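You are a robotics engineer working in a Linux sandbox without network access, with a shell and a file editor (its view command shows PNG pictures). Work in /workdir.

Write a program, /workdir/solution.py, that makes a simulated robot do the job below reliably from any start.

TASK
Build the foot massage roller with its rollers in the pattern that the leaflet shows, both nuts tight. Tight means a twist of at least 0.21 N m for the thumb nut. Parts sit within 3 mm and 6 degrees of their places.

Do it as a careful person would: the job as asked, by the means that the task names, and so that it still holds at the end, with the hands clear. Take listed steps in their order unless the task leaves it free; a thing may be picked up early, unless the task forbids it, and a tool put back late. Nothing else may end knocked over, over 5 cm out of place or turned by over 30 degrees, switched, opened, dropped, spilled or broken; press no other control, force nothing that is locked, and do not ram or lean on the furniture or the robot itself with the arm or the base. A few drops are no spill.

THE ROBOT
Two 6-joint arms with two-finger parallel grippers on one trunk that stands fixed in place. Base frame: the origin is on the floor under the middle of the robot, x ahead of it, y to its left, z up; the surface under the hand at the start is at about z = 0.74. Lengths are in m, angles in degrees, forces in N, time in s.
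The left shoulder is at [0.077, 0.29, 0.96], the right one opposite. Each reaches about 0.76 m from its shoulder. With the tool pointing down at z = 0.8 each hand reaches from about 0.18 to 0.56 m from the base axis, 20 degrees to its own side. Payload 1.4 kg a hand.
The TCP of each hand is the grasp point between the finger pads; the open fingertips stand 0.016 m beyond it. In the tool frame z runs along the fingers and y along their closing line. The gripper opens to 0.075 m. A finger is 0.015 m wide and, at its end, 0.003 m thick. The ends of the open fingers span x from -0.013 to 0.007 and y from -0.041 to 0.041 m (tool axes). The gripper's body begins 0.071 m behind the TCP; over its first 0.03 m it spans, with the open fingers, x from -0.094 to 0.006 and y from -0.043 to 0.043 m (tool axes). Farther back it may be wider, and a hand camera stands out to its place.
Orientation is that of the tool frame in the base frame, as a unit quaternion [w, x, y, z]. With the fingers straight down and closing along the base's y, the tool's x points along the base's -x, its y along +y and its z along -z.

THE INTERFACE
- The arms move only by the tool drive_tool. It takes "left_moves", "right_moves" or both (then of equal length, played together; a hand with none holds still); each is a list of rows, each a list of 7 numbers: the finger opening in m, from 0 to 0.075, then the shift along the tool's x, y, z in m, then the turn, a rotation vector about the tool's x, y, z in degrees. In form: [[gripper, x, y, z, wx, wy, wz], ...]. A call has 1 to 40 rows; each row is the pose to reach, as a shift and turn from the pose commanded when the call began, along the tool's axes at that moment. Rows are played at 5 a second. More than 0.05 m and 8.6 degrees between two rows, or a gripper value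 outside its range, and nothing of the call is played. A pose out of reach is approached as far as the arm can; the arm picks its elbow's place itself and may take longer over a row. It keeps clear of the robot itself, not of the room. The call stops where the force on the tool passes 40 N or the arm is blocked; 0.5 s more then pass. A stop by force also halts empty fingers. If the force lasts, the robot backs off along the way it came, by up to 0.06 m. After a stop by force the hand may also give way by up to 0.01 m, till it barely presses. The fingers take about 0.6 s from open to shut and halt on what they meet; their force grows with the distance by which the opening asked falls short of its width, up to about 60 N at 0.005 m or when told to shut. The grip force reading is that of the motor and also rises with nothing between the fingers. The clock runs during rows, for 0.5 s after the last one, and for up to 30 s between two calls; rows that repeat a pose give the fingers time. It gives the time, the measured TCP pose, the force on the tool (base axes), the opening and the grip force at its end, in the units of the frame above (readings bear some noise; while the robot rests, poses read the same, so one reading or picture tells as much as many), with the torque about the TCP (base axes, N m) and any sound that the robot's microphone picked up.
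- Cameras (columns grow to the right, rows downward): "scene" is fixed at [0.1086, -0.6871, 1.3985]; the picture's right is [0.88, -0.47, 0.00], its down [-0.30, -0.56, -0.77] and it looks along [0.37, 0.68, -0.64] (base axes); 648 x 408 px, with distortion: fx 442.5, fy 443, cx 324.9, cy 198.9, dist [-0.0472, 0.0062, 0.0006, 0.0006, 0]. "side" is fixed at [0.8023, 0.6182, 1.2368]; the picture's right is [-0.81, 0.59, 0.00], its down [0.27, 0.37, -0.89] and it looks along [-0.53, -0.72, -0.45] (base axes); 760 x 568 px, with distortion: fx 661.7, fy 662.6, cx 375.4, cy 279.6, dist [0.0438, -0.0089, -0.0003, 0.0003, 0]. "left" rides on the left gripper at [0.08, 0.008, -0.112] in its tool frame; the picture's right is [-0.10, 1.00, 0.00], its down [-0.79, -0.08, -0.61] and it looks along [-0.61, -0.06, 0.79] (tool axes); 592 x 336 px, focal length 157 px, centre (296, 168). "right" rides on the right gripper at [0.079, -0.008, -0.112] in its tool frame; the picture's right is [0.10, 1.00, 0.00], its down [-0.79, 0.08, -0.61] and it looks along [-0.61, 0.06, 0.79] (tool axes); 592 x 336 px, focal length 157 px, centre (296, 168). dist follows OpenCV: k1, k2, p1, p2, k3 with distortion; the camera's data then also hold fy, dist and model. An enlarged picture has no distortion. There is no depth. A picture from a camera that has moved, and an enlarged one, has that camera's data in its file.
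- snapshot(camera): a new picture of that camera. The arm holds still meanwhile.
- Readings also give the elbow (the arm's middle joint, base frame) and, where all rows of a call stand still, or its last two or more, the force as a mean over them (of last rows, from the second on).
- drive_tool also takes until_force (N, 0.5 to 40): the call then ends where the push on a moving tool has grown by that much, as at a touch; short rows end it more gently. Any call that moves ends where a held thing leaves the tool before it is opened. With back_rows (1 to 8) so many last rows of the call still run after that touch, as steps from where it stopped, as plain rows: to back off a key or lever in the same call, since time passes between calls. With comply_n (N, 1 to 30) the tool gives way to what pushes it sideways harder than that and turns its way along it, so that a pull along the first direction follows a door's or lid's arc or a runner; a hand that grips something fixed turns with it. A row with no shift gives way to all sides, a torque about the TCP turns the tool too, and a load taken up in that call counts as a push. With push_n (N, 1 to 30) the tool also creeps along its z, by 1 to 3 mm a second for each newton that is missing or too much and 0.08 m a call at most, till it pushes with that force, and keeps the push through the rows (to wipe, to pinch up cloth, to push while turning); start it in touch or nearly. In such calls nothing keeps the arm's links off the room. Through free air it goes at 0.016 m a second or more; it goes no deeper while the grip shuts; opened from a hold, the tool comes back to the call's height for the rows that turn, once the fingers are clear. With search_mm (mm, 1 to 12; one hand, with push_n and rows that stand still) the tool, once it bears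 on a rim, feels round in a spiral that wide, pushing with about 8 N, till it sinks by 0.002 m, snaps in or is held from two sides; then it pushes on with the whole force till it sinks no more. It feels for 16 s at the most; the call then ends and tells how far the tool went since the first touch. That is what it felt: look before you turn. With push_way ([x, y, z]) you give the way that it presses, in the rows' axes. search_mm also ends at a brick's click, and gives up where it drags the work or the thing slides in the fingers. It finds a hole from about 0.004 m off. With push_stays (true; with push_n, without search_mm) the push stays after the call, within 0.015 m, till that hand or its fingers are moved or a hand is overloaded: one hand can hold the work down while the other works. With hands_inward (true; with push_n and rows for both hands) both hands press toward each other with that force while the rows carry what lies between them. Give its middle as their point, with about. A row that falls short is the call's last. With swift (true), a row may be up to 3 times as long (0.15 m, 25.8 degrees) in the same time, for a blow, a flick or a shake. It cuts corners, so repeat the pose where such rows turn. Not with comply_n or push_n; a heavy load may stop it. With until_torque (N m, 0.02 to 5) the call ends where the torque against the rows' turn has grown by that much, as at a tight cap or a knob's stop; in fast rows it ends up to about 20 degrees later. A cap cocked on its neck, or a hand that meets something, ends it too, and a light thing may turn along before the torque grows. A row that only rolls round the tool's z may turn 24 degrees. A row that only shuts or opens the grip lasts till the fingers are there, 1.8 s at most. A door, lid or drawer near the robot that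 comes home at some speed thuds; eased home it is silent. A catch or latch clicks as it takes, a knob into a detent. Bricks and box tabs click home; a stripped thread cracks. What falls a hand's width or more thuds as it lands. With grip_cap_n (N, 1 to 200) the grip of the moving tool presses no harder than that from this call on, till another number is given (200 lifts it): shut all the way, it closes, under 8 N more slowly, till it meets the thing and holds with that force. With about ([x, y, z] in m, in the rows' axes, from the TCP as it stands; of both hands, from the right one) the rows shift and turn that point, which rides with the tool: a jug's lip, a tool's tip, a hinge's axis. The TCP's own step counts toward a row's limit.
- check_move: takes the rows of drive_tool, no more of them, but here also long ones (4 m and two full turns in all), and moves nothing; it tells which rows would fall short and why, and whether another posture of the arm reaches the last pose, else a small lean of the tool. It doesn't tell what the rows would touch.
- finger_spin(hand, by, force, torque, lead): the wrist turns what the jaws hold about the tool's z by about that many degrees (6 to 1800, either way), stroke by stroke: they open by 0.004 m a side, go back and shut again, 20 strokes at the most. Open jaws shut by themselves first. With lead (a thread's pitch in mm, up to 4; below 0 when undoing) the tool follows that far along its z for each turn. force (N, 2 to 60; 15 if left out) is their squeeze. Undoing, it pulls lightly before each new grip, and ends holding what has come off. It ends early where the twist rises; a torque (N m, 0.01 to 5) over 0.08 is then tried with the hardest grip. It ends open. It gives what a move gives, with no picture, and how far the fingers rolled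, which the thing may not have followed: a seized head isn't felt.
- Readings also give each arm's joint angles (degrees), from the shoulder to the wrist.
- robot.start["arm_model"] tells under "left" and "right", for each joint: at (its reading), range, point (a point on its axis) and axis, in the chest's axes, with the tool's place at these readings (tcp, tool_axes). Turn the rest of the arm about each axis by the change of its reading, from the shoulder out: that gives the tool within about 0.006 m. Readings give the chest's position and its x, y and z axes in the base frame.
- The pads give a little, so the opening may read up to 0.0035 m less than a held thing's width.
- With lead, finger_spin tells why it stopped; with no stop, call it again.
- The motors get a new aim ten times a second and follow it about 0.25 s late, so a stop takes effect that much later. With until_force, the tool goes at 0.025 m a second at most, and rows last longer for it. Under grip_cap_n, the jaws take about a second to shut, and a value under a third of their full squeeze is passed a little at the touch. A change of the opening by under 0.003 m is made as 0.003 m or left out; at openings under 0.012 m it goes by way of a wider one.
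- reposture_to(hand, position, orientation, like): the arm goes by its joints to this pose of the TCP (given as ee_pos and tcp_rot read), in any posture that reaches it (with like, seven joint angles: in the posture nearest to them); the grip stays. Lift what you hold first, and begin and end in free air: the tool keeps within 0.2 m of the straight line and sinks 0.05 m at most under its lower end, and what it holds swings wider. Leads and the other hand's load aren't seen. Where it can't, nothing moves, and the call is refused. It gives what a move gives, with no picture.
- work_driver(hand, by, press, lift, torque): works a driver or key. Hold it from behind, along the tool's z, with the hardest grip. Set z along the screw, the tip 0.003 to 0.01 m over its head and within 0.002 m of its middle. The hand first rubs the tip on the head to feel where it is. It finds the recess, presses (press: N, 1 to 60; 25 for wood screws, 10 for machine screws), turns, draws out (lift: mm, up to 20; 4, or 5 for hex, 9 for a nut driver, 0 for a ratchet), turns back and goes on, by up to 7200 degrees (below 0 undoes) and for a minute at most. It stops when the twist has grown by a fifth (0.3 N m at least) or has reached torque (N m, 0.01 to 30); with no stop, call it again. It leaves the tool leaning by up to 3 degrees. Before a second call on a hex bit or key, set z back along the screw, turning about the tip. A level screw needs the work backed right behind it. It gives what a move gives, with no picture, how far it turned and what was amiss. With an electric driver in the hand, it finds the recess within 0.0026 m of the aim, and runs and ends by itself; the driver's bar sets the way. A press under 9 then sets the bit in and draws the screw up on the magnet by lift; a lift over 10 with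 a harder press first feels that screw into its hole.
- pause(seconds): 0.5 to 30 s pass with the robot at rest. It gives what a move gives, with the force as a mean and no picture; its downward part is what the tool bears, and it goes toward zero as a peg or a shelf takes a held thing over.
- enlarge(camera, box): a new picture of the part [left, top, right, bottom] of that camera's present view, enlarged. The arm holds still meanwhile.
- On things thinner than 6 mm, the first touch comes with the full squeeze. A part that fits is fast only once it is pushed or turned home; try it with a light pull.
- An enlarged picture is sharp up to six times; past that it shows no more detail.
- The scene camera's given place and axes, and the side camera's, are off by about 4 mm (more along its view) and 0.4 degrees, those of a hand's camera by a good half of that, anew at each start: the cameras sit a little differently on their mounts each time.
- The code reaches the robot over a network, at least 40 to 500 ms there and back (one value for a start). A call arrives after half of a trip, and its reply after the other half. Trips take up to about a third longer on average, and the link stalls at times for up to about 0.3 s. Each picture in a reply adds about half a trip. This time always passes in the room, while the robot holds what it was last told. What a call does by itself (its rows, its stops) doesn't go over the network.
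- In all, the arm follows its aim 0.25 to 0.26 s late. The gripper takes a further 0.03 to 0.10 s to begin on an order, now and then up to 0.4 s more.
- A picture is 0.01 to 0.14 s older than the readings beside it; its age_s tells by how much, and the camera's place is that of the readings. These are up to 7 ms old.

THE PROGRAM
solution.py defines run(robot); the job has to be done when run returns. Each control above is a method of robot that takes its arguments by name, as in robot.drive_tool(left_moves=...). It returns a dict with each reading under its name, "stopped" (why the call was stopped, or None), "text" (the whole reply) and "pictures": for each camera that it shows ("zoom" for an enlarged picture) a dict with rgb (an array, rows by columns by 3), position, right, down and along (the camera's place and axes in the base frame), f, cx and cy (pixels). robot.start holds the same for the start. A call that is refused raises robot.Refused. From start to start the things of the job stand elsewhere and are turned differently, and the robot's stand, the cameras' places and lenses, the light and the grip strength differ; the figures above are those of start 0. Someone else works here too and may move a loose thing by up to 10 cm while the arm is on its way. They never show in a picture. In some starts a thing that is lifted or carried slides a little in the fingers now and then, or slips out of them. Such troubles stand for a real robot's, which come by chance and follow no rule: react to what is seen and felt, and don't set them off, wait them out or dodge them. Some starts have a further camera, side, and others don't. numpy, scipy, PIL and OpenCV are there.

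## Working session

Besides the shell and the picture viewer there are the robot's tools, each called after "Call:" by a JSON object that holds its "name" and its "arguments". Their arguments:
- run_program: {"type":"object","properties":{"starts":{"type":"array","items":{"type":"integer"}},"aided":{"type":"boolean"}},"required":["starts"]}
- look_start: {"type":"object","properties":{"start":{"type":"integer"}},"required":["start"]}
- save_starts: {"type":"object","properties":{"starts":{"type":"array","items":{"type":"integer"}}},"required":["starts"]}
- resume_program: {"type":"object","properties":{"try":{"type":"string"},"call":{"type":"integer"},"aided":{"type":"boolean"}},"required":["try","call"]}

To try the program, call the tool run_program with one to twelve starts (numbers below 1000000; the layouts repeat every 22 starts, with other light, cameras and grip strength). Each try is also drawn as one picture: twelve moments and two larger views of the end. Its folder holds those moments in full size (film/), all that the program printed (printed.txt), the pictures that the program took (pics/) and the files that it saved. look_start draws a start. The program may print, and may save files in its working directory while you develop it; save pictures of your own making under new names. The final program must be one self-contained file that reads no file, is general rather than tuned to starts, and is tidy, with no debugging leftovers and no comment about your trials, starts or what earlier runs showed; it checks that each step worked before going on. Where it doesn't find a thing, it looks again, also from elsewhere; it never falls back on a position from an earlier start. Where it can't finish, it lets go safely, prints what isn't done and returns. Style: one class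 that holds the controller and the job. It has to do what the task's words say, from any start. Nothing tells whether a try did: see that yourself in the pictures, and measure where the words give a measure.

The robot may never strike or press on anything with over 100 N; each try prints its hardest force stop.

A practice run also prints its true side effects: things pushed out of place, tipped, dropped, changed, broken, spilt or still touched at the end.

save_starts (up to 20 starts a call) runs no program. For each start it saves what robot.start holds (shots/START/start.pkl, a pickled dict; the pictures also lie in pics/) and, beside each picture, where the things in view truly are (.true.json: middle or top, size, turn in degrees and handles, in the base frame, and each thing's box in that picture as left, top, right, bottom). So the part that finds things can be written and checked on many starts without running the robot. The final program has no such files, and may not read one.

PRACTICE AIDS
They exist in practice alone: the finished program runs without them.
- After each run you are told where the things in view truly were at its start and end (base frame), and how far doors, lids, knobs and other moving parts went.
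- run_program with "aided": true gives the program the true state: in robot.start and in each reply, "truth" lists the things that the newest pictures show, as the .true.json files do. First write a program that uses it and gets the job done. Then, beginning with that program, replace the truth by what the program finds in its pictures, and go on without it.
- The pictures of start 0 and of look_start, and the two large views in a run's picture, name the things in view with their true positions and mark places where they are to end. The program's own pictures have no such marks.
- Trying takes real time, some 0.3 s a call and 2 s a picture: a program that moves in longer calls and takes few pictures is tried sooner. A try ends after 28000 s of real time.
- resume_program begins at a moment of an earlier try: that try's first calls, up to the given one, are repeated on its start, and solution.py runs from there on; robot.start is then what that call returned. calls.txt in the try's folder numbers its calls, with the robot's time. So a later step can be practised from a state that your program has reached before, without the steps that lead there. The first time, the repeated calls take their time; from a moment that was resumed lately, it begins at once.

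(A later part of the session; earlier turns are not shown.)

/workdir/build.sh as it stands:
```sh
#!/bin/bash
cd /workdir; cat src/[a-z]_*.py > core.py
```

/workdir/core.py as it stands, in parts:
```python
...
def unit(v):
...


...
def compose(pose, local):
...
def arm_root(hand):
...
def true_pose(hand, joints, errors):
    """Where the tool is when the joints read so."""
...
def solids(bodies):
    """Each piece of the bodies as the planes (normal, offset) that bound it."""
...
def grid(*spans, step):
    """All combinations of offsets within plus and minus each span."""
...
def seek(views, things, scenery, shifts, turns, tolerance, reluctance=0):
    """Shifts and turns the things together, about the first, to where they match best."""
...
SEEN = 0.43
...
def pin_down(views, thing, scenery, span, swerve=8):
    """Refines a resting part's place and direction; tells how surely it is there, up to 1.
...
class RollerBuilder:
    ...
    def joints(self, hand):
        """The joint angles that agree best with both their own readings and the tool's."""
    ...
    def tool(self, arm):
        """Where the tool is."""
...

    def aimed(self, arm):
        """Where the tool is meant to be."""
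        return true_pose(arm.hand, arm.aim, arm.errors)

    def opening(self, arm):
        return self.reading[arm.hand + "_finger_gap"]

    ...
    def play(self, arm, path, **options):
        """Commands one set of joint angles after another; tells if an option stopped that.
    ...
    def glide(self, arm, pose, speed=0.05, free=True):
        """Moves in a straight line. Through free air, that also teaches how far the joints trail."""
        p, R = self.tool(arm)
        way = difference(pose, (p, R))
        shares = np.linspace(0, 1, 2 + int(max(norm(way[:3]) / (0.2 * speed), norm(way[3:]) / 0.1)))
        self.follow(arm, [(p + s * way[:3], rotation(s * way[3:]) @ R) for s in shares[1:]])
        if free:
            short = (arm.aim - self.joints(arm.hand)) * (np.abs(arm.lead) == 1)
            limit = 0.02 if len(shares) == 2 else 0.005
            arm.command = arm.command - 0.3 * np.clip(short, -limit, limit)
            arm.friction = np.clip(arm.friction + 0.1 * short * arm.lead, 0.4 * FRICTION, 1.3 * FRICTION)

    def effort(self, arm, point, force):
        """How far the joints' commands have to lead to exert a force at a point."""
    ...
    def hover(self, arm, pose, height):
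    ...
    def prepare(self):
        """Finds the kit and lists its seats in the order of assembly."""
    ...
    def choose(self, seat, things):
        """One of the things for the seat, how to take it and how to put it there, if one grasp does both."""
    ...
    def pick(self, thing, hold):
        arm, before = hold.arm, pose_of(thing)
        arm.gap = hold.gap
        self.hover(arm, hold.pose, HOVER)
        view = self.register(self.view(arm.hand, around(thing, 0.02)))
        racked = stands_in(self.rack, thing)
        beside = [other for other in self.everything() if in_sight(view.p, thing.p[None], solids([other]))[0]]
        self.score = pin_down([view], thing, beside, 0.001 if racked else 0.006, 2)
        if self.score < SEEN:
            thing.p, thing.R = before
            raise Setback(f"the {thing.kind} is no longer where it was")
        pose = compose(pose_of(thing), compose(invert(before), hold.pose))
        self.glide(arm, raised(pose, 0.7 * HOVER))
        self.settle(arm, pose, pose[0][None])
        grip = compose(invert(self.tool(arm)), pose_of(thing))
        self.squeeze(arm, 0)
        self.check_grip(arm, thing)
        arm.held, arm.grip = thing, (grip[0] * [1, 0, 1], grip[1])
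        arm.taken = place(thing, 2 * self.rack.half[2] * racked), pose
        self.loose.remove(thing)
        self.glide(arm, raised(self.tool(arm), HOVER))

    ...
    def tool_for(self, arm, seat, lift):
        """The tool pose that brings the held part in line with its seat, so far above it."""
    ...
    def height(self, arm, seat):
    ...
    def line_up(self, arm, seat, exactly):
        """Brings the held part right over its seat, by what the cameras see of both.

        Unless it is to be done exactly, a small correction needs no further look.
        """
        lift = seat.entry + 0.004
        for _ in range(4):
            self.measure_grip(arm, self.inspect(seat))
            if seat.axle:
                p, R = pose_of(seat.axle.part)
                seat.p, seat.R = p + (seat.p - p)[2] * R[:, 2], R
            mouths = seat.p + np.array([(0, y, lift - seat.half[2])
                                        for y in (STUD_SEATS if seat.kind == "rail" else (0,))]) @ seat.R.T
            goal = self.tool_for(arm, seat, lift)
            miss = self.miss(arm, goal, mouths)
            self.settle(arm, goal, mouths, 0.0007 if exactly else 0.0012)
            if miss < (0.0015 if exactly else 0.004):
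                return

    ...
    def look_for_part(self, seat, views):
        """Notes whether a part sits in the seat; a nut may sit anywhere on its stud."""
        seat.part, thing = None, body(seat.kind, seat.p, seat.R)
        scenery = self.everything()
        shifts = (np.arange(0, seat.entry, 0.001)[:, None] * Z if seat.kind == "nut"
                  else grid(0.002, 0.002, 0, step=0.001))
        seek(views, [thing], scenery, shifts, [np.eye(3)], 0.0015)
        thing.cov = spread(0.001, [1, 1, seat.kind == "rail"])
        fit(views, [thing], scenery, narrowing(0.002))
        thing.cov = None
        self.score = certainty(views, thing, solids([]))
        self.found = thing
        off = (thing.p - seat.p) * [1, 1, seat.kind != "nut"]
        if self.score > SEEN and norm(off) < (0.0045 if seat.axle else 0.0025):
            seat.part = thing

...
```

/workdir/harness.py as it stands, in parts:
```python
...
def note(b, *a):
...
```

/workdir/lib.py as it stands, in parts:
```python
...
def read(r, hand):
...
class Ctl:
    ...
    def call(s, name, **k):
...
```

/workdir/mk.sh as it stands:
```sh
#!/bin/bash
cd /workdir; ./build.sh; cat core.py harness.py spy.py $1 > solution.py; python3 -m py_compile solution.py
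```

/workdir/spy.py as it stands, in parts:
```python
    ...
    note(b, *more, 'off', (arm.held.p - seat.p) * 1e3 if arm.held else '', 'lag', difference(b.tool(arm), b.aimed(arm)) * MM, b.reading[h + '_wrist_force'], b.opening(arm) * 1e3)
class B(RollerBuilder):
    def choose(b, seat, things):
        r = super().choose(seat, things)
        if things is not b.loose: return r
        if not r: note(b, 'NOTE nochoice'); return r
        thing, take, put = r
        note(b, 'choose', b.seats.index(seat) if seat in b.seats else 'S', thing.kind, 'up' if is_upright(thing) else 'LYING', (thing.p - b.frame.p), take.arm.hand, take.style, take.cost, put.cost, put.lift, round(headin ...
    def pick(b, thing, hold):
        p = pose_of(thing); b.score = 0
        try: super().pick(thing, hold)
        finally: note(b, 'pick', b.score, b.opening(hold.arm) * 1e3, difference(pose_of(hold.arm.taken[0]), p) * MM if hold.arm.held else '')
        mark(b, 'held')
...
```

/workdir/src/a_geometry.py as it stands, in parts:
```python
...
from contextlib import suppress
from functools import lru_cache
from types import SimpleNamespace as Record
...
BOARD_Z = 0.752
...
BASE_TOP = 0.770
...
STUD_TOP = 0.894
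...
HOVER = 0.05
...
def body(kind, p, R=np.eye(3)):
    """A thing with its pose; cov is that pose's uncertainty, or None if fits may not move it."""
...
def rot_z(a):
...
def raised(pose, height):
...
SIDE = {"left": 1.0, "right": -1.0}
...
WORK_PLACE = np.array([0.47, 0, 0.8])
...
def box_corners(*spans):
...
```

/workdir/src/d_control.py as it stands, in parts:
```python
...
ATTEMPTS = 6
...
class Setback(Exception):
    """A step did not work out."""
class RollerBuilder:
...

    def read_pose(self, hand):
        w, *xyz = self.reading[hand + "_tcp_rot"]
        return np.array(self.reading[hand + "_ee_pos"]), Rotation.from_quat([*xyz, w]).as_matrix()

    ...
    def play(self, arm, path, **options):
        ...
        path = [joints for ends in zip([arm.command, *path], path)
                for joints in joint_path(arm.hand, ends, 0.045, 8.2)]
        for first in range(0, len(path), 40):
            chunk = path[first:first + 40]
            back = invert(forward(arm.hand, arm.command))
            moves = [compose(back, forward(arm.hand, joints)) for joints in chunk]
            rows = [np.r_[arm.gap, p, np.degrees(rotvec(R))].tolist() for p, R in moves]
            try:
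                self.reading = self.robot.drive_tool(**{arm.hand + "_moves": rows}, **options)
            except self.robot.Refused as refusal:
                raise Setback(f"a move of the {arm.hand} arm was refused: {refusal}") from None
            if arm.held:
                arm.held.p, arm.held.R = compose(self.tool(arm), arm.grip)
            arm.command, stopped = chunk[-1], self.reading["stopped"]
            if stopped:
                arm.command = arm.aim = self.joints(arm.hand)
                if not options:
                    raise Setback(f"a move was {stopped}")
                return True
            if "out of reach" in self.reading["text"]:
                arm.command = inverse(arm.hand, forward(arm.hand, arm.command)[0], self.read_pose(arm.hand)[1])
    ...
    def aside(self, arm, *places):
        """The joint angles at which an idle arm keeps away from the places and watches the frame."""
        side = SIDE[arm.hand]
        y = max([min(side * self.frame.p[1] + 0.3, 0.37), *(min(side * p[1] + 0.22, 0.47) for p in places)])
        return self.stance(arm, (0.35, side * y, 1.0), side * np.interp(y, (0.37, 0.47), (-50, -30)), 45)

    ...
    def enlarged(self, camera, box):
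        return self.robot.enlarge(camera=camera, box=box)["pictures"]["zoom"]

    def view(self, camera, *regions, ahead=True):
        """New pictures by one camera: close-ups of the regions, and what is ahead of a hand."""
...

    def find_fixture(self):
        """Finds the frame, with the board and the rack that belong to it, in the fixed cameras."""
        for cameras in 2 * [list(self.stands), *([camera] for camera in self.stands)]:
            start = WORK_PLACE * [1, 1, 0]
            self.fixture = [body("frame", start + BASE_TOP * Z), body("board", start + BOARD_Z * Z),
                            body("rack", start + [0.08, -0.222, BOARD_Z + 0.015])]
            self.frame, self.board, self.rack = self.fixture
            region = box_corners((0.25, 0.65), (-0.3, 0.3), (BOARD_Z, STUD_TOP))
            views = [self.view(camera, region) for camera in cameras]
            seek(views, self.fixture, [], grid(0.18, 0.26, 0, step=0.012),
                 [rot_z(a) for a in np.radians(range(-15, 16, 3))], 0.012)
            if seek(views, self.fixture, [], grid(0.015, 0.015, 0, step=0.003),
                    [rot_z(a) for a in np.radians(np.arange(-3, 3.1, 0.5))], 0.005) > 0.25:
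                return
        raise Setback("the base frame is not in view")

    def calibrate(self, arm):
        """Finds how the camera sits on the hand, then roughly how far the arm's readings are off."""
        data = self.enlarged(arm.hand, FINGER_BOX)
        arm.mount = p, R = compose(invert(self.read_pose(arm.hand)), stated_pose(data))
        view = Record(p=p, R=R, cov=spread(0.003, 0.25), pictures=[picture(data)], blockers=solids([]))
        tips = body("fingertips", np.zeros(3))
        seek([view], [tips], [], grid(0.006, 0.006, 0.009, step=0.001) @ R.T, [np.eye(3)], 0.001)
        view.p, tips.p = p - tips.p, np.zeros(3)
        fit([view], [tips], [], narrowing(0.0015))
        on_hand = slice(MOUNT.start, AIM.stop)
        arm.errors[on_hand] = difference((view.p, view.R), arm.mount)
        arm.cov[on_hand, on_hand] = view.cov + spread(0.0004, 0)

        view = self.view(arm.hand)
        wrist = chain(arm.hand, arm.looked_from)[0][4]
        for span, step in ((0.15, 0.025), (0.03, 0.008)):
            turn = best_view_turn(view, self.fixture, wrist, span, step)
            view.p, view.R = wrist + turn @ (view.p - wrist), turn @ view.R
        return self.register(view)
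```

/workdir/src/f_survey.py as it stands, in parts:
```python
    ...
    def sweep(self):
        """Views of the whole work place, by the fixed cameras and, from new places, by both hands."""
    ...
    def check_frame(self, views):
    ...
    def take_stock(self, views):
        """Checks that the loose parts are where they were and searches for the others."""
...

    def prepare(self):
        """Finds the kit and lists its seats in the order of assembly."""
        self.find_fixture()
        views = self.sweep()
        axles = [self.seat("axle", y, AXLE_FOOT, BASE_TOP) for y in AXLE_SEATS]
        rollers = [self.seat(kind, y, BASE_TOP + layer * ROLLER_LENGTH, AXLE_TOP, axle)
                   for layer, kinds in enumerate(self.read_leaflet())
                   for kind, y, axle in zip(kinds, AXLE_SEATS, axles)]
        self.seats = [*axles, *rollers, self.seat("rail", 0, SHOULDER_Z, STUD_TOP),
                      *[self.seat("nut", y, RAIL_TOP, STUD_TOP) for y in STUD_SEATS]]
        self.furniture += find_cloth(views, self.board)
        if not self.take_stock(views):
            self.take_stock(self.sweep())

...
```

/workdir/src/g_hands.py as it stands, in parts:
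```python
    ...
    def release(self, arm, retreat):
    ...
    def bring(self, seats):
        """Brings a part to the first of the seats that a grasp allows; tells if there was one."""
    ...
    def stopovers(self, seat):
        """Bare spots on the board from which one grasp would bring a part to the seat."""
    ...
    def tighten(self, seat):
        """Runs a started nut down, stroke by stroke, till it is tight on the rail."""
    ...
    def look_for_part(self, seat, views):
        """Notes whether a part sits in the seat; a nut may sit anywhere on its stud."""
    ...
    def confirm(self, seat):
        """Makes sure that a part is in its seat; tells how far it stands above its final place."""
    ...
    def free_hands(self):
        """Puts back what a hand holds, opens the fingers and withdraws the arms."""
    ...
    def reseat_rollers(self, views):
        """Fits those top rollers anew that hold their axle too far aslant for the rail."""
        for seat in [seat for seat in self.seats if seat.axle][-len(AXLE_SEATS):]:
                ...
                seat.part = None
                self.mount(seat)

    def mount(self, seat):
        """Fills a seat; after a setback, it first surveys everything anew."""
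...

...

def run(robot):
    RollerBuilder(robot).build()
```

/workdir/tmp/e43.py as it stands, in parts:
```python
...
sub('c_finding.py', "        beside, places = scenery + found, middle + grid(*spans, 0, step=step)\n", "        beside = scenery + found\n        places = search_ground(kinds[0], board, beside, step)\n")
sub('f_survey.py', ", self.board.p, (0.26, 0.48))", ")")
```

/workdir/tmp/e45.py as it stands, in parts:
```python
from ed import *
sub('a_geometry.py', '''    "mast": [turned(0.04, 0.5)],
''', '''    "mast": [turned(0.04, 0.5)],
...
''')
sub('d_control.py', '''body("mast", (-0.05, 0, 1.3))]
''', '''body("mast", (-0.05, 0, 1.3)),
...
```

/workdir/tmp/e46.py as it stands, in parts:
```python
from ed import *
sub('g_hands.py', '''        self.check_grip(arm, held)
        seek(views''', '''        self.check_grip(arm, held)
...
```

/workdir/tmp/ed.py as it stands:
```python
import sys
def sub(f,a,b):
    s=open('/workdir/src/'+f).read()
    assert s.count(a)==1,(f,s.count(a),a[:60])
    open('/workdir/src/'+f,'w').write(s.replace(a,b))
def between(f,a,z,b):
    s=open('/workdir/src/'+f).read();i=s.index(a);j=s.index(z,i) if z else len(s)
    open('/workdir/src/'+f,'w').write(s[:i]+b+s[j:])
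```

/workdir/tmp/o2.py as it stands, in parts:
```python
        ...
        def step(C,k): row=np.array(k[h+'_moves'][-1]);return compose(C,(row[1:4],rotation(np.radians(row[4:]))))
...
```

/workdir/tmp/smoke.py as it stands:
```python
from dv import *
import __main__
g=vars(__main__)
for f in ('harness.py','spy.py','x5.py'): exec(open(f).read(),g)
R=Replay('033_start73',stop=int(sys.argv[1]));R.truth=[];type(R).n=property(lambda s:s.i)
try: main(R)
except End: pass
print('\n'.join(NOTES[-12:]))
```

View /workdir/tmp/m0.png

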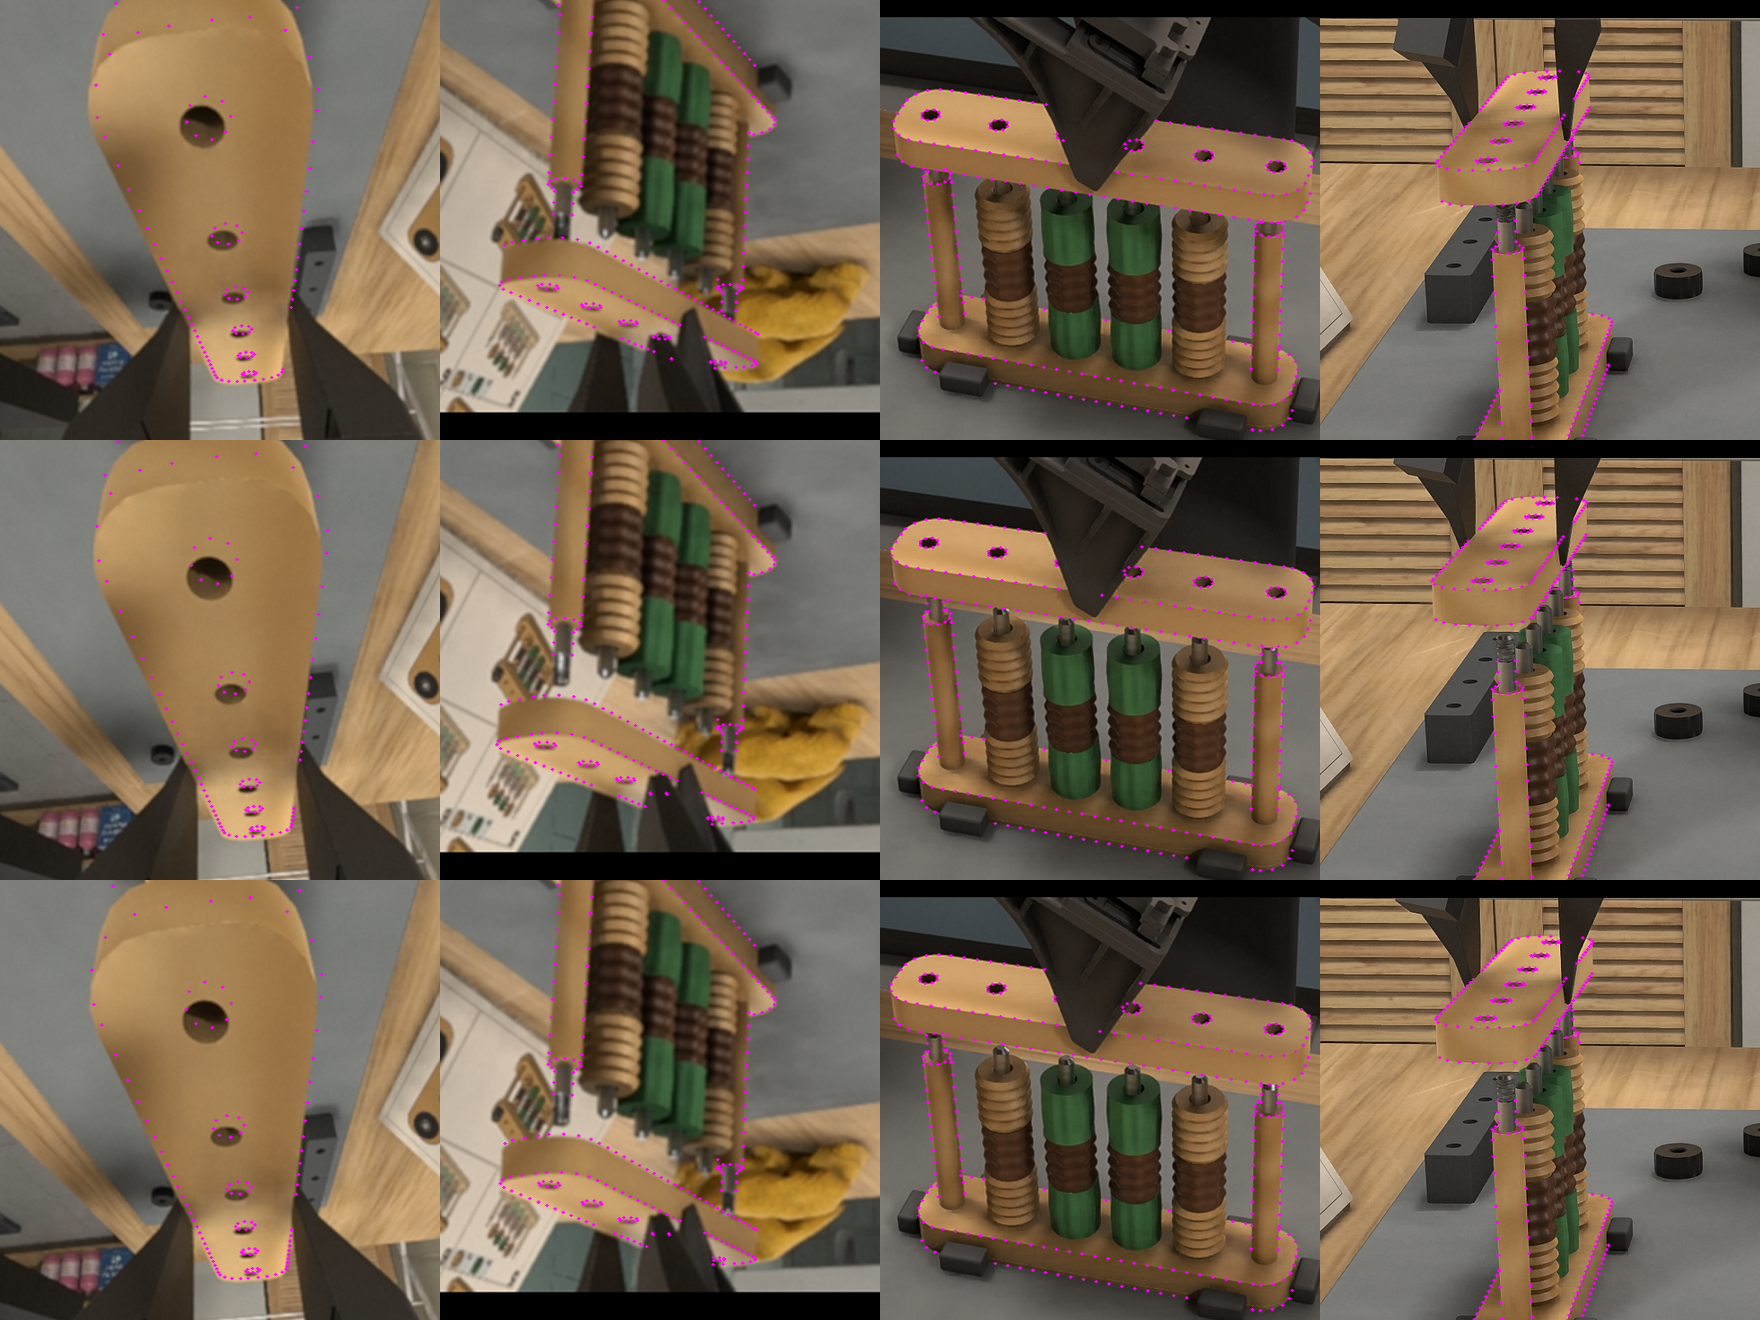

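```bash
cd /workdir && cat > x6.py <<'EOF'
def main(robot):
    if round(robot.start['left_ee_pos'][0] * 1e4) % 3 == 0: robot.start['pictures'].pop('side', None)
    b = B(robot); b.prepare()
    thing, take, put = b.choose(b.seats[0], b.loose); b.pick(thing, take); arm = take.arm; out = []
    for n in range(20):
        seat = b.seats[n % 4]; r, v = [(0, .025), (.8, .025), (1.6, .025), (0, .01), (.8, .01)][n % 5]
        pose = (put.pose[0] + seat.p - b.seats[0].p, put.pose[1])
        b.hover(arm, pose, seat.approach)
        out_ = unit((seat.p - arm_root(arm.hand)) * [1, 1, 0]); A = np.c_[out_, np.cross(Z, out_), Z]
        w = Record(**vars(seat)); w.p = seat.p - r * 1e-3 * out_
        b.line_up(arm, w, True)
        tip = lambda: (arm.held.p - .062 * arm.held.R[:, 2] * np.sign(arm.held.R[2, 2]) - seat.p + .062 * Z) @ A * 1e3
        t0 = tip(); p, R = b.tool(arm)
        b.glide(arm, (p + (.006 - b.height(arm, seat)) * Z, R), v, free=False); t1 = tip(); res = '.'
        if b.height(arm, seat) > .0095:
            push = b.joints(arm.hand) + b.effort(arm, arm.held.p - seat.half[2] * Z, -5 * Z)
            b.play(arm, [push] * 3 + [arm.command] * 2); res = 'p' if b.height(arm, seat) < .0095 else 'X'
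        note(b, 'TRIAL', n % 5, res, t0, t1, tip()); out.append(res)
        b.glide(arm, b.tool_for(arm, seat, seat.entry + .012), .025, free=False)
    print(*[''.join(out[k::5]) for k in range(5)])
EOF
./mk.sh x6.py
```

```text
(no output)
```

Call:
{"name": "run_program", "arguments": {"starts": [74,50,100,77,46,71], "aided": true}}

```text
start 74: the program ran to its end; ended at 579 s after 455 calls; force stops 0; side effects: foot roller axle4 is still touched; picture: runs/035_start74/film.png
truly, at the start (base frame, m): roller axle middle [0.63, -0.12, 0.814], turned -90.0 degrees; roller axle middle [0.63, -0.168, 0.814], turned -90.0 degrees; roller axle middle [0.63, -0.216, 0.814], turned -90.0 degrees; roller axle middle [0.63, -0.264, 0.814], turned -90.0 degrees; ribbed roller middle [0.372, 0.069, 0.754], turned -94.0 degrees; fluted roller middle [0.412, 0.342, 0.768], turned 158.0 degrees; fluted roller middle [0.5, -0.253, 0.768], turned 80.0 degrees; ribbed roller middle [0.507, 0.348, 0.768], turned 75.0 degrees; knobbly roller middle [0.558, 0.252, 0.768], turned 155.0 degrees; knobbly roller middle [0.546, 0.185, 0.768], turned -31.0 degrees; knobbly roller middle [0.58, -0.181, 0.768], turned 6.0 degrees; knobbly roller middle [0.615, 0.152, 0.768], turned -136.0 degrees; ribbed roller middle [0.466, 0.218, 0.768], turned 91.0 degrees; fluted roller middle [0.367, 0.142, 0.754], turned -86.0 degrees; fluted roller middle [0.472, -0.147, 0.768], turned -1.0 degrees; ribbed roller middle [0.469, 0.302, 0.768], turned 166.0 degrees
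truly, at the end (base frame, m): roller axle middle [0.63, -0.12, 0.814], turned -90.0 degrees; roller axle middle [0.63, -0.168, 0.814], turned -90.0 degrees; roller axle middle [0.63, -0.216, 0.814], turned -90.0 degrees; roller axle middle [0.55, -0.022, 0.844], turned -57.0 degrees; ribbed roller middle [0.372, 0.069, 0.754], turned -94.0 degrees; fluted roller middle [0.412, 0.342, 0.768], turned 158.0 degrees; fluted roller middle [0.5, -0.253, 0.768], turned 80.0 degrees; ribbed roller middle [0.507, 0.348, 0.768], turned 75.0 degrees; knobbly roller middle [0.558, 0.252, 0.768], turned 155.0 degrees; knobbly roller middle [0.546, 0.185, 0.768], turned -31.0 degrees; knobbly roller middle [0.58, -0.181, 0.768], turned 6.0 degrees; knobbly roller middle [0.615, 0.152, 0.768], turned -136.0 degrees; ribbed roller middle [0.466, 0.218, 0.768], turned 91.0 degrees; fluted roller middle [0.367, 0.142, 0.754], turned -86.0 degrees; fluted roller middle [0.472, -0.147, 0.768], turned -1.0 degrees; ribbed roller middle [0.469, 0.302, 0.768], turned 166.0 degrees
ppXp .ppX ppp. .Xpp ..p.
calls 455 real 1150 cpu 71

start 50: the program ran to its end; ended at 580 s after 533 calls; force stops 0; side effects: foot roller axle4 is still touched; picture: runs/035_start50/film.png
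truly, at the start (base frame, m): roller axle middle [0.58, -0.07, 0.814], turned -90.0 degrees; roller axle middle [0.58, -0.118, 0.814], turned -90.0 degrees; roller axle middle [0.58, -0.166, 0.814], turned -90.0 degrees; roller axle middle [0.58, -0.214, 0.814], turned -90.0 degrees; ribbed roller middle [0.501, 0.332, 0.768], turned -106.0 degrees; fluted roller middle [0.559, 0.341, 0.768], turned 157.0 degrees; fluted roller middle [0.515, -0.103, 0.768], turned -87.0 degrees; ribbed roller middle [0.598, 0.25, 0.768], turned 35.0 degrees; knobbly roller middle [0.391, 0.451, 0.754], turned 175.0 degrees; knobbly roller middle [0.487, 0.217, 0.768], turned -177.0 degrees; knobbly roller middle [0.527, -0.222, 0.768], turned 35.0 degrees; knobbly roller middle [0.313, 0.237, 0.754], turned -104.0 degrees; ribbed roller middle [0.566, 0.438, 0.754], turned 152.0 degrees; fluted roller middle [0.637, 0.399, 0.754], turned -86.0 degrees; fluted roller middle [0.432, -0.215, 0.768], turned 28.0 degrees; ribbed roller middle [0.46, 0.262, 0.768], turned 171.0 degrees
truly, at the end (base frame, m): roller axle middle [0.58, -0.07, 0.814], turned -90.0 degrees; roller axle middle [0.58, -0.118, 0.814], turned -90.0 degrees; roller axle middle [0.58, -0.166, 0.814], turned -90.0 degrees; roller axle middle [0.5, 0.029, 0.844], turned -53.0 degrees; ribbed roller middle [0.501, 0.332, 0.768], turned -106.0 degrees; fluted roller middle [0.559, 0.341, 0.768], turned 157.0 degrees; fluted roller middle [0.515, -0.103, 0.768], turned -87.0 degrees; ribbed roller middle [0.598, 0.25, 0.768], turned 35.0 degrees; knobbly roller middle [0.391, 0.451, 0.754], turned 175.0 degrees; knobbly roller middle [0.487, 0.217, 0.768], turned -177.0 degrees; knobbly roller middle [0.527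, -0.222, 0.768], turned 35.0 degrees; knobbly roller middle [0.313, 0.237, 0.754], turned -104.0 degrees; ribbed roller middle [0.566, 0.438, 0.754], turned 152.0 degrees; fluted roller middle [0.637, 0.399, 0.754], turned -86.0 degrees; fluted roller middle [0.432, -0.215, 0.768], turned 28.0 degrees; ribbed roller middle [0.46, 0.262, 0.768], turned 171.0 degrees
ppXp XpXp p.pp .ppp ppp.
calls 533 real 1174 cpu 82

start 100: the program ran to its end; ended at 422 s after 421 calls; force stops 0; side effects: foot roller axle1 is still touched; picture: runs/035_start100/film.png
truly, at the start (base frame, m): roller axle middle [0.58, -0.27, 0.814], turned -90.0 degrees; roller axle middle [0.58, -0.318, 0.814], turned -90.0 degrees; roller axle middle [0.58, -0.366, 0.814], turned -90.0 degrees; roller axle middle [0.58, -0.414, 0.814], turned -90.0 degrees; ribbed roller middle [0.349, 0.003, 0.768], turned 25.0 degrees; fluted roller middle [0.438, 0.155, 0.768], turned 89.0 degrees; fluted roller middle [0.453, -0.368, 0.768], turned 53.0 degrees; ribbed roller middle [0.655, 0.19, 0.754], turned -95.0 degrees; knobbly roller middle [0.509, 0.253, 0.754], turned 172.0 degrees; knobbly roller middle [0.413, 0.078, 0.768], turned 95.0 degrees; knobbly roller middle [0.53, -0.373, 0.768], turned 89.0 degrees; knobbly roller middle [0.383, 0.183, 0.768], turned 71.0 degrees; ribbed roller middle [0.479, 0.091, 0.768], turned -71.0 degrees; fluted roller middle [0.551, 0.019, 0.768], turned 135.0 degrees; fluted roller middle [0.544, -0.423, 0.768], turned 95.0 degrees; ribbed roller middle [0.31, -0.152, 0.754], turned -88.0 degrees
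truly, at the end (base frame, m): roller axle middle [0.5, -0.172, 0.843], turned -71.0 degrees; roller axle middle [0.58, -0.318, 0.814], turned -90.0 degrees; roller axle middle [0.58, -0.366, 0.814], turned -90.0 degrees; roller axle middle [0.58, -0.414, 0.814], turned -90.0 degrees; ribbed roller middle [0.349, 0.003, 0.768], turned 25.0 degrees; fluted roller middle [0.438, 0.155, 0.768], turned 89.0 degrees; fluted roller middle [0.453, -0.368, 0.768], turned 53.0 degrees; ribbed roller middle [0.655, 0.19, 0.754], turned -95.0 degrees; knobbly roller middle [0.509, 0.253, 0.754], turned 172.0 degrees; knobbly roller middle [0.413, 0.078, 0.768], turned 95.0 degrees; knobbly roller middle [0.53, -0.373, 0.768], turned 89.0 degrees; knobbly roller middle [0.383, 0.183, 0.768], turned 71.0 degrees; ribbed roller middle [0.479, 0.091, 0.768], turned -71.0 degrees; fluted roller middle [0.551, 0.019, 0.768], turned 135.0 degrees; fluted roller middle [0.544, -0.423, 0.768], turned 95.0 degrees; ribbed roller middle [0.31, -0.152, 0.754], turned -88.0 degrees
ppXp XX.. .p.. ppp. .p..
calls 421 real 939 cpu 79

start 77: the program ran to its end; ended at 473 s after 436 calls; force stops 0; side effects: foot roller axle4 is still touched; picture: runs/035_start77/film.png
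truly, at the start (base frame, m): roller axle middle [0.58, -0.17, 0.814], turned -90.0 degrees; roller axle middle [0.58, -0.218, 0.814], turned -90.0 degrees; roller axle middle [0.58, -0.266, 0.814], turned -90.0 degrees; roller axle middle [0.58, -0.314, 0.814], turned -90.0 degrees; ribbed roller middle [0.528, 0.173, 0.768], turned 59.0 degrees; fluted roller middle [0.323, 0.235, 0.754], turned 92.0 degrees; fluted roller middle [0.467, -0.262, 0.768], turned 130.0 degrees; ribbed roller middle [0.513, 0.269, 0.768], turned -150.0 degrees; knobbly roller middle [0.359, -0.176, 0.768], turned -166.0 degrees; knobbly roller middle [0.563, 0.116, 0.768], turned -55.0 degrees; knobbly roller middle [0.521, -0.273, 0.768], turned 154.0 degrees; knobbly roller middle [0.592, 0.295, 0.768], turned 135.0 degrees; ribbed roller middle [0.303, 0.309, 0.754], turned -141.0 degrees; fluted roller middle [0.435, 0.139, 0.768], turned 176.0 degrees; fluted roller middle [0.351, -0.322, 0.768], turned 99.0 degrees; ribbed roller middle [0.411, 0.256, 0.768], turned -162.0 degrees
truly, at the end (base frame, m): roller axle middle [0.58, -0.17, 0.814], turned -90.0 degrees; roller axle middle [0.58, -0.218, 0.814], turned -90.0 degrees; roller axle middle [0.58, -0.266, 0.814], turned -90.0 degrees; roller axle middle [0.501, -0.072, 0.843], turned -78.0 degrees; ribbed roller middle [0.528, 0.173, 0.768], turned 59.0 degrees; fluted roller middle [0.323, 0.235, 0.754], turned 92.0 degrees; fluted roller middle [0.467, -0.262, 0.768], turned 130.0 degrees; ribbed roller middle [0.513, 0.269, 0.768], turned -150.0 degrees; knobbly roller middle [0.359, -0.176, 0.768], turned -166.0 degrees; knobbly roller middle [0.563, 0.116, 0.768], turned -55.0 degrees; knobbly roller middle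 [0.521, -0.273, 0.768], turned 154.0 degrees; knobbly roller middle [0.592, 0.295, 0.768], turned 135.0 degrees; ribbed roller middle [0.303, 0.309, 0.754], turned -141.0 degrees; fluted roller middle [0.435, 0.139, 0.768], turned 176.0 degrees; fluted roller middle [0.351, -0.322, 0.768], turned 99.0 degrees; ribbed roller middle [0.411, 0.256, 0.768], turned -162.0 degrees
X.Xp XXpX pp.p ppp. .p..
calls 436 real 1039 cpu 77

start 46: the program ran to its end; ended at 455 s after 460 calls; force stops 0; side effects: foot roller axle4 is still touched; picture: runs/035_start46/film.png
truly, at the start (base frame, m): roller axle middle [0.53, -0.07, 0.814], turned -90.0 degrees; roller axle middle [0.53, -0.118, 0.814], turned -90.0 degrees; roller axle middle [0.53, -0.166, 0.814], turned -90.0 degrees; roller axle middle [0.53, -0.214, 0.814], turned -90.0 degrees; ribbed roller middle [0.259, 0.233, 0.754], turned 98.0 degrees; fluted roller middle [0.48, 0.44, 0.754], turned 171.0 degrees; fluted roller middle [0.442, -0.119, 0.768], turned -109.0 degrees; ribbed roller middle [0.552, 0.341, 0.768], turned 144.0 degrees; knobbly roller middle [0.476, -0.057, 0.768], turned 125.0 degrees; knobbly roller middle [0.453, 0.367, 0.768], turned 94.0 degrees; knobbly roller middle [0.3, -0.216, 0.768], turned -166.0 degrees; knobbly roller middle [0.559, 0.444, 0.754], turned -175.0 degrees; ribbed roller middle [0.316, 0.436, 0.754], turned 7.0 degrees; fluted roller middle [0.26, 0.026, 0.754], turned 94.0 degrees; fluted roller middle [0.495, -0.228, 0.768], turned -110.0 degrees; ribbed roller middle [0.503, 0.241, 0.768], turned 76.0 degrees
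truly, at the end (base frame, m): roller axle middle [0.53, -0.07, 0.814], turned -90.0 degrees; roller axle middle [0.53, -0.118, 0.814], turned -90.0 degrees; roller axle middle [0.53, -0.166, 0.814], turned -90.0 degrees; roller axle middle [0.452, 0.03, 0.846], turned -42.0 degrees; ribbed roller middle [0.259, 0.233, 0.754], turned 98.0 degrees; fluted roller middle [0.48, 0.44, 0.754], turned 171.0 degrees; fluted roller middle [0.442, -0.119, 0.768], turned -109.0 degrees; ribbed roller middle [0.552, 0.341, 0.768], turned 144.0 degrees; knobbly roller middle [0.476, -0.057, 0.768], turned 125.0 degrees; knobbly roller middle [0.453, 0.367, 0.768], turned 94.0 degrees; knobbly roller middle [0.3, -0.216, 0.768], turned -166.0 degrees; knobbly roller middle [0.559, 0.444, 0.754], turned -175.0 degrees; ribbed roller middle [0.316, 0.436, 0.754], turned 7.0 degrees; fluted roller middle [0.26, 0.026, 0.754], turned 94.0 degrees; fluted roller middle [0.495, -0.228, 0.768], turned -110.0 degrees; ribbed roller middle [0.503, 0.241, 0.768], turned 76.0 degrees
pXXX XXX. pX.p XpXp XppX
calls 460 real 1015 cpu 78

start 71: the program ran to its end; ended at 568 s after 453 calls; force stops 0; side effects: foot roller axle2 is still touched; picture: runs/035_start71/film.png
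truly, at the start (base frame, m): roller axle middle [0.48, -0.27, 0.814], turned -90.0 degrees; roller axle middle [0.48, -0.318, 0.814], turned -90.0 degrees; roller axle middle [0.48, -0.366, 0.814], turned -90.0 degrees; roller axle middle [0.48, -0.414, 0.814], turned -90.0 degrees; ribbed roller middle [0.443, 0.021, 0.768], turned -115.0 degrees; fluted roller middle [0.343, 0.24, 0.754], turned 1.0 degrees; fluted roller middle [0.353, -0.318, 0.768], turned -101.0 degrees; ribbed roller middle [0.27, 0.025, 0.768], turned 2.0 degrees; knobbly roller middle [0.326, 0.044, 0.768], turned -168.0 degrees; knobbly roller middle [0.222, 0.183, 0.754], turned 90.0 degrees; knobbly roller middle [0.4, -0.41, 0.768], turned -90.0 degrees; knobbly roller middle [0.442, 0.193, 0.768], turned 115.0 degrees; ribbed roller middle [0.323, 0.136, 0.768], turned 49.0 degrees; fluted roller middle [0.265, 0.082, 0.768], turned 14.0 degrees; fluted roller middle [0.407, -0.32, 0.768], turned 134.0 degrees; ribbed roller middle [0.438, 0.08, 0.768], turned -4.0 degrees
truly, at the end (base frame, m): roller axle middle [0.48, -0.27, 0.814], turned -90.0 degrees; roller axle middle [0.4, -0.172, 0.844], turned -67.0 degrees; roller axle middle [0.48, -0.366, 0.814], turned -90.0 degrees; roller axle middle [0.48, -0.414, 0.814], turned -90.0 degrees; ribbed roller middle [0.443, 0.021, 0.768], turned -115.0 degrees; fluted roller middle [0.343, 0.24, 0.754], turned 1.0 degrees; fluted roller middle [0.353, -0.318, 0.768], turned -101.0 degrees; ribbed roller middle [0.27, 0.025, 0.768], turned 2.0 degrees; knobbly roller middle [0.326, 0.044, 0.768], turned -168.0 degrees; knobbly roller middle [0.222, 0.183, 0.754], turned 90.0 degrees; knobbly roller middle [0.4, -0.41, 0.768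], turned -90.0 degrees; knobbly roller middle [0.442, 0.193, 0.768], turned 115.0 degrees; ribbed roller middle [0.323, 0.136, 0.768], turned 49.0 degrees; fluted roller middle [0.265, 0.082, 0.768], turned 14.0 degrees; fluted roller middle [0.407, -0.32, 0.768], turned 134.0 degrees; ribbed roller middle [0.438, 0.08, 0.768], turned -4.0 degrees
pXp. pppX .X.p .ppp ....
calls 453 real 1054 cpu 58
```

```bash
cd /workdir && grep TRIAL runs/035_start46/notes.txt | cut -d' ' -f4- | sed 's/  */ /g' | sort; python3 - <<'EOF'
import re,glob,numpy as np
D={}
for f in glob.glob('/workdir/runs/035*/notes.txt'):
    for l in open(f):
        if 'TRIAL' in l:
            w=l.split();v=[np.array(x.split(),float) for x in re.findall(r'\[(.*?)\]',l)];D.setdefault((int(w[3])>2,w[4]),[]).append(np.r_[v[0][:2],v[1]])
np.set_printoptions(precision=2,suppress=True)
for k in sorted(D): print(k,len(D[k]),np.mean(D[k],0),np.std(D[k],0))
EOF
```

```text
0 X [ 0.21 -0.04 17.22] [ 5.32 -0.35 13.89] [ 6.38 -0.23 14.07]
0 X [-0.02 -0.5 19.55] [ 5.46 -0.01 13.24] [ 7.67 0.07 13.25]
0 X [-0.3 0.09 19.13] [ 4.12 0.52 13.43] [ 5.37 0.71 13.45]
0 p [ 0.38 -0.15 18.29] [ 1.66 -0.32 13.21] [-1.48 -0.37 5.73]
1 . [-0.96 -0.63 19.66] [-0.1 -0.89 8.66] [-0.1 -0.89 8.66]
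1 X [-0.45 0.07 20.35] [ 5.32 0.22 13.67] [ 5.3 0.26 13.57]
1 X [-0.6 0.19 19.63] [ 5.77 -0.61 14.56] [ 6.61 -0.99 14.84]
1 X [-0.78 0.15 18.45] [ 0.35 0.36 12.38] [ 0.17 0.56 10.46]
2 . [-2.14 0.15 19.04] [-0.17 -0.77 8.56] [-0.17 -0.77 8.56]
2 X [-1.27 0.57 18.63] [ 6.03 -0.17 13.68] [ 6.58 -0.17 13.55]
2 p [-1.54 -0.09 19.23] [ 1.02 1.04 12.66] [-0.29 1.55 8.66]
2 p [-1.66 -0.52 18.35] [ 1.29 0.43 12.94] [-0.99 1.22 5.65]
3 X [ 0.03 0.37 18.77] [ 0.67 0.93 12.08] [ 0.02 1.04 10.24]
3 X [ 0.17 -1.84 19.21] [ 5.98 -2.07 14.39] [ 6.07 -1.85 14.41]
3 p [ 0.39 0.15 19.02] [ 0.5 0.64 12.42] [-0.53 0.47 6.43]
3 p [-0.09 0.07 17.46] [ 0.44 0.08 11.56] [-1.9 -0.23 2.89]
4 X [-0.77 -0.11 18.91] [ 4.72 -0.13 14.21] [ 7.19 0.55 14.28]
4 X [-2.06 1.37 18.19] [ 2.15 0.75 14.08] [ 5.32 0.76 14.2 ]
4 p [-1.12 0.45 19.42] [ 0.38 1.26 11.63] [-0.61 0.56 6.14]
4 p [-1.25 -0.3 19.13] [ 0.37 -0.34 12.71] [-0.32 0.11 7.54]
(False, '.') 15 [-1.29 -0.03 -0.2   0.16  7.07] [0.72 0.37 0.31 0.66 1.13]
(False, 'X') 23 [-0.48  0.09  3.32  0.34 13.44] [0.58 0.32 1.78 0.7  1.01]
(False, 'p') 34 [-0.86 -0.04  0.7   0.47 12.39] [0.85 0.45 0.6  0.69 0.9 ]
(True, '.') 19 [-0.48 -0.04 -0.36  0.34  6.46] [0.39 0.25 0.29 0.7  1.04]
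(True, 'X') 5 [-0.54  0.03  2.81 -0.09 13.38] [0.83 1.05 2.19 1.07 1.05]
(True, 'p') 24 [-0.22 -0.07  0.54  0.24 12.48] [0.7  0.45 0.5  0.61 0.49]
```

```bash
cd /workdir/tmp && cat > e47.py <<'EOF'
from ed import *
sub('g_hands.py', '''        Unless it is to be done exactly, a small correction needs no further look.
        """
        lift = seat.entry + 0.004
''', '''        Unless it is to be done exactly, a small correction needs no further look. An axle is
        aimed a little short, since its tip strays away from the shoulder as the arm comes down.
        """
        lift = seat.entry + 0.004
        short = 0.0012 * (seat.kind == "axle") * unit((arm_root(arm.hand) - seat.p) * [1, 1, 0])
''')
sub('g_hands.py', '''            goal = self.tool_for(arm, seat, lift)
''', '''            goal = compose((short, np.eye(3)), self.tool_for(arm, seat, lift))
''')
sub('g_hands.py', '''        p, R = self.tool(arm)
        self.glide(arm, (p + min(lift - self.height(arm, seat), 0) * seat.R[:, 2], R), 0.025, free=False)
''', '''        (p, R), speed = self.tool(arm), 0.01 if lift > seat.entry - 0.03 else 0.025
        self.glide(arm, (p + min(lift - self.height(arm, seat), 0) * seat.R[:, 2], R), speed, free=False)
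''')
# debug leftovers
sub('g_hands.py', '''        self.score = pin_down([view], thing, beside, 0.001 if racked else 0.006, 2)
        if self.score < SEEN:
''', '''        if pin_down([view], thing, beside, 0.001 if racked else 0.006, 2) < SEEN:
''')
sub('g_hands.py', '''        self.score = certainty(views, thing, solids([]))
        self.found = thing
''', '')
sub('g_hands.py', "if self.score > SEEN and", "if certainty(views, thing, solids([])) > SEEN and")
between('d_control.py', "    def aimed", "    def opening", "")
EOF
python3 e47.py; cd ..; ./build.sh; python3 - <<'EOF'
s=open('/workdir/spy.py').read()
s=s.replace("class B(RollerBuilder):\n","""LAST = [0, None]
_certainty = certainty
def certainty(views, thing, planes):
    LAST[:] = _certainty(views, thing, planes), thing; return LAST[0]
class B(RollerBuilder):
    score = property(lambda b: LAST[0]); found = property(lambda b: LAST[1])
    def aimed(b, arm): return true_pose(arm.hand, arm.aim, arm.errors)
""").replace("b.score = 0","LAST[0] = 0")
open('/workdir/spy.py','w').write(s)
EOF
python3 -m pyflakes core.py 2>&1 | head; python3 - <<'EOF'
import ast,re
s=open('/workdir/core.py').read();t=ast.parse(s)
names=[n.name for n in ast.walk(t) if isinstance(n,(ast.FunctionDef,ast.ClassDef))]+[x.id for n in t.body if isinstance(n,ast.Assign) for x in ast.walk(n.targets[0]) if isinstance(x,ast.Name)]
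print([n for n in names if len(re.findall(r'\b'+n+r'\b',s))<2]);print(max(map(len,s.split('\n'))),sum(len(l)>110 for l in s.split('\n')),len(s.split('\n')))
EOF
./py tmp/smoke.py 100 | tail -5
```

```text
python3.13: No module named pyflakes
['__init__']
116 9 1824
54 t98  settle 9.95 1 0.68
56 t101 pick 0 7.00 [ 0.28  0.21  0.03 -0.    0.    0.  ]
56 t101 MARK held
60 t104  seen ['le', 'ri', 'sc'] [-0.47  0.35 -0.41 -0.1   0.07  0.2 ] 116 0.96
61 t106  settle 6.16 1 0.33
```

```bash
cd /workdir/tmp && cat > e48.py <<'EOF'
from ed import *
between('d_control.py', "    def find_fixture", "    def calibrate", '''    def find_fixture(self):
        """Finds the frame, with the board and the rack that belong to it, in the fixed cameras."""
        middle, region = WORK_PLACE * [1, 1, 0], box_corners((0.25, 0.65), (-0.3, 0.3), (BOARD_Z, STUD_TOP))
        for cameras in (list(self.stands), *([camera] for camera in self.stands)):
            fixture = [body("frame", middle + BASE_TOP * Z), body("board", middle + BOARD_Z * Z),
                       body("rack", middle + [0.08, -0.222, BOARD_Z + 0.015])]
            views = [self.view(camera, region) for camera in cameras]
            seek(views, fixture, [], grid(0.18, 0.26, 0, step=0.012),
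                 [rot_z(a) for a in np.radians(range(-15, 16, 3))], 0.012)
            if seek(views, fixture, [], grid(0.015, 0.015, 0, step=0.003),
                    [rot_z(a) for a in np.radians(np.arange(-3, 3.1, 0.5))], 0.005) > 0.25:
                self.frame, self.board, self.rack = self.fixture = fixture
                return
        raise Setback("the base frame is not in view")

''')
sub('d_control.py', '''        side = SIDE[arm.hand]
        y = max([min(side * self.frame.p[1] + 0.3, 0.37), *(min(side * p[1] + 0.22, 0.47) for p in places)])
''', '''        side, middle = SIDE[arm.hand], self.frame.p if self.frame else WORK_PLACE
        y = max([min(side * middle[1] + 0.3, 0.37), *(min(side * p[1] + 0.22, 0.47) for p in places)])
''')
sub('d_control.py', '''        return self.robot.enlarge(camera=camera, box=box)["pictures"]["zoom"]
''', '''        return self.call(self.robot.enlarge, camera=camera, box=box)["pictures"]["zoom"]
''')
sub('d_control.py', '''            try:
                self.reading = self.robot.drive_tool(**{arm.hand + "_moves": rows}, **options)
            except self.robot.Refused as refusal:
                raise Setback(f"a move of the {arm.hand} arm was refused: {refusal}") from None
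''', '''            self.reading = self.call(self.robot.drive_tool, **{arm.hand + "_moves": rows}, **options)
''')
sub('d_control.py', '''    def read_pose(self, hand):''', '''    def call(self, control, **arguments):
        try:
            return control(**arguments)
        except self.robot.Refused as refusal:
            raise Setback(f"the robot refused an order: {refusal}") from None

    def read_pose(self, hand):''')
sub('f_survey.py', '''    def prepare(self):
        """Finds the kit and lists its seats in the order of assembly."""
        self.find_fixture()
''', '''    def prepare(self, again):
        """Finds the kit and lists its seats in the order of assembly."""
        if again:
            self.free_hands()
        if not self.fixture:
            self.find_fixture()
''')
sub('g_hands.py', "                self.mount(seat)\n\n    def mount", "                self.fill(seat)\n\n    def mount")
between('g_hands.py', "    def mount", "def run(robot)", '''    def mount(self, seat, again):
        """Puts a part in its seat; after a setback, it first surveys everything anew."""
        if again:
            self.free_hands()
            views = self.sweep()
            self.check_frame(views)
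            self.look_for_part(seat, views)
            self.take_stock(views)
            if seat.kind == "rail" and not seat.part:
                self.reseat_rollers(views)
        if not seat.part:
            if not (self.bring([seat]) or self.bring(self.stopovers(seat)) and self.bring([seat])):
                raise Setback(f"no {seat.kind} can be brought to its place")
            self.confirm(seat)
        if seat.kind == "nut":
            self.tighten(seat)

    def persist(self, purpose, step):
        """Repeats a step till it works out; the step is told whether it has been tried before."""
        for attempt in range(ATTEMPTS):
            try:
                return step(attempt > 0)
            except Setback as setback:
                self.report(setback)
        raise Setback(f"{ATTEMPTS} attempts to {purpose} have failed")

    def report(self, setback):
        print(f"Setback: {setback}.")

    def fill(self, seat):
        self.persist(f"fit the {seat.kind}", partial(self.mount, seat))

    def withdraw(self):
        try:
            self.persist("withdraw the hands", lambda _: self.free_hands())
        except Setback as setback:
            print(f"As {setback}, they let go where they are.")
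            for arm in self.arms.values():
                if arm.held:
                    with suppress(Setback):
                        self.glide(arm, raised(self.tool(arm), -0.008), 0.025, free=False)
                        self.release(arm, HOVER)

    def build(self):
        done = 0
        try:
            self.persist("find the kit", self.prepare)
            for seat in self.seats:
                self.fill(seat)
                done += 1
            print("The massage roller is built and both nuts are tight.")
        except Setback as setback:
            undone = ", ".join(seat.kind for seat in self.seats[done:]) or "everything"
            print(f"Giving up, as {setback}. Not fitted: {undone}.")
        self.withdraw()


''')
sub('a_geometry.py', "from functools import lru_cache", "from functools import lru_cache, partial")
EOF
python3 e48.py; cd ..; ./build.sh; awk 'length>108 {print FILENAME":"FNR": "$0}' src/*.py
```

```text
src/a_geometry.py:469: DEPTHS = {"axle": (0.008, 0.016), "rail": (0.008,), "nut": (0.008,), **dict.fromkeys(ROLLERS, (0.008, 0.012))}
src/c_finding.py:89:     return min((norm(np.array([r - g, g - b, (r + g + b) / 6]) - known), kind) for kind, known in palette.items())
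src/c_finding.py:159:             if score > least and thing.kind in wanted and distances(thing.p[None], solids(found))[0] > 0.009:
src/d_control.py:73:         return joints + slope.T @ np.linalg.solve(doubt, difference(self.read_pose(hand), forward(hand, joints)))
src/d_control.py:93:         parts = [*self.loose, *(seat.part for seat in self.seats), *(arm.held for arm in self.arms.values())]
src/d_control.py:127:                 arm.command = inverse(arm.hand, forward(arm.hand, arm.command)[0], self.read_pose(arm.hand)[1])
src/d_control.py:252:         keep[PLAY], keep[WARP], keep[DRIFT] = np.exp(-moved / 0.01), np.exp(-moved / 0.5), np.exp(-norm(moved))
src/d_control.py:277:         copy.support = sum(mark.seen * mark.support for mark in marks) / (sum(mark.seen for mark in marks) + 10)
src/e_job.py:8:         return 10 / (min(room, 30) - 3) + 0.5 * np.sum(joints[4:] ** 2) + stretch ** 2 if room > 5 else math.inf
src/e_job.py:29:                     strain = max(strain, self.strain(arm, raised(pose, lift))) if strain < math.inf else strain
src/g_hands.py:7:         return max(*norm((way[:3] + np.cross(way[3:], points - pose[0])) * [1, 1, 0.3]), 0.04 * norm(way[3:]))
src/g_hands.py:30:         """One of the things for the seat, how to take it and how to put it there, if one grasp does both."""
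src/g_hands.py:49:         beside = [other for other in self.everything() if in_sight(view.p, thing.p[None], solids([other]))[0]]
src/g_hands.py:156:         if all(self.lower(arm, seat, stop) for stop in [*np.arange(seat.entry - 0.009, lift, -0.025), lift]):
src/g_hands.py:254:             poses = [compose(raised(pose_of(seat), 0.001), pinch("nut", yaw, tilt)) for yaw in range(160, -161, -8)]
src/g_hands.py:291:             felt = self.twist(arm, seat, min(8 * (len(poses) - self.progress(arm, poses)), 45)) if resisted else 0
```

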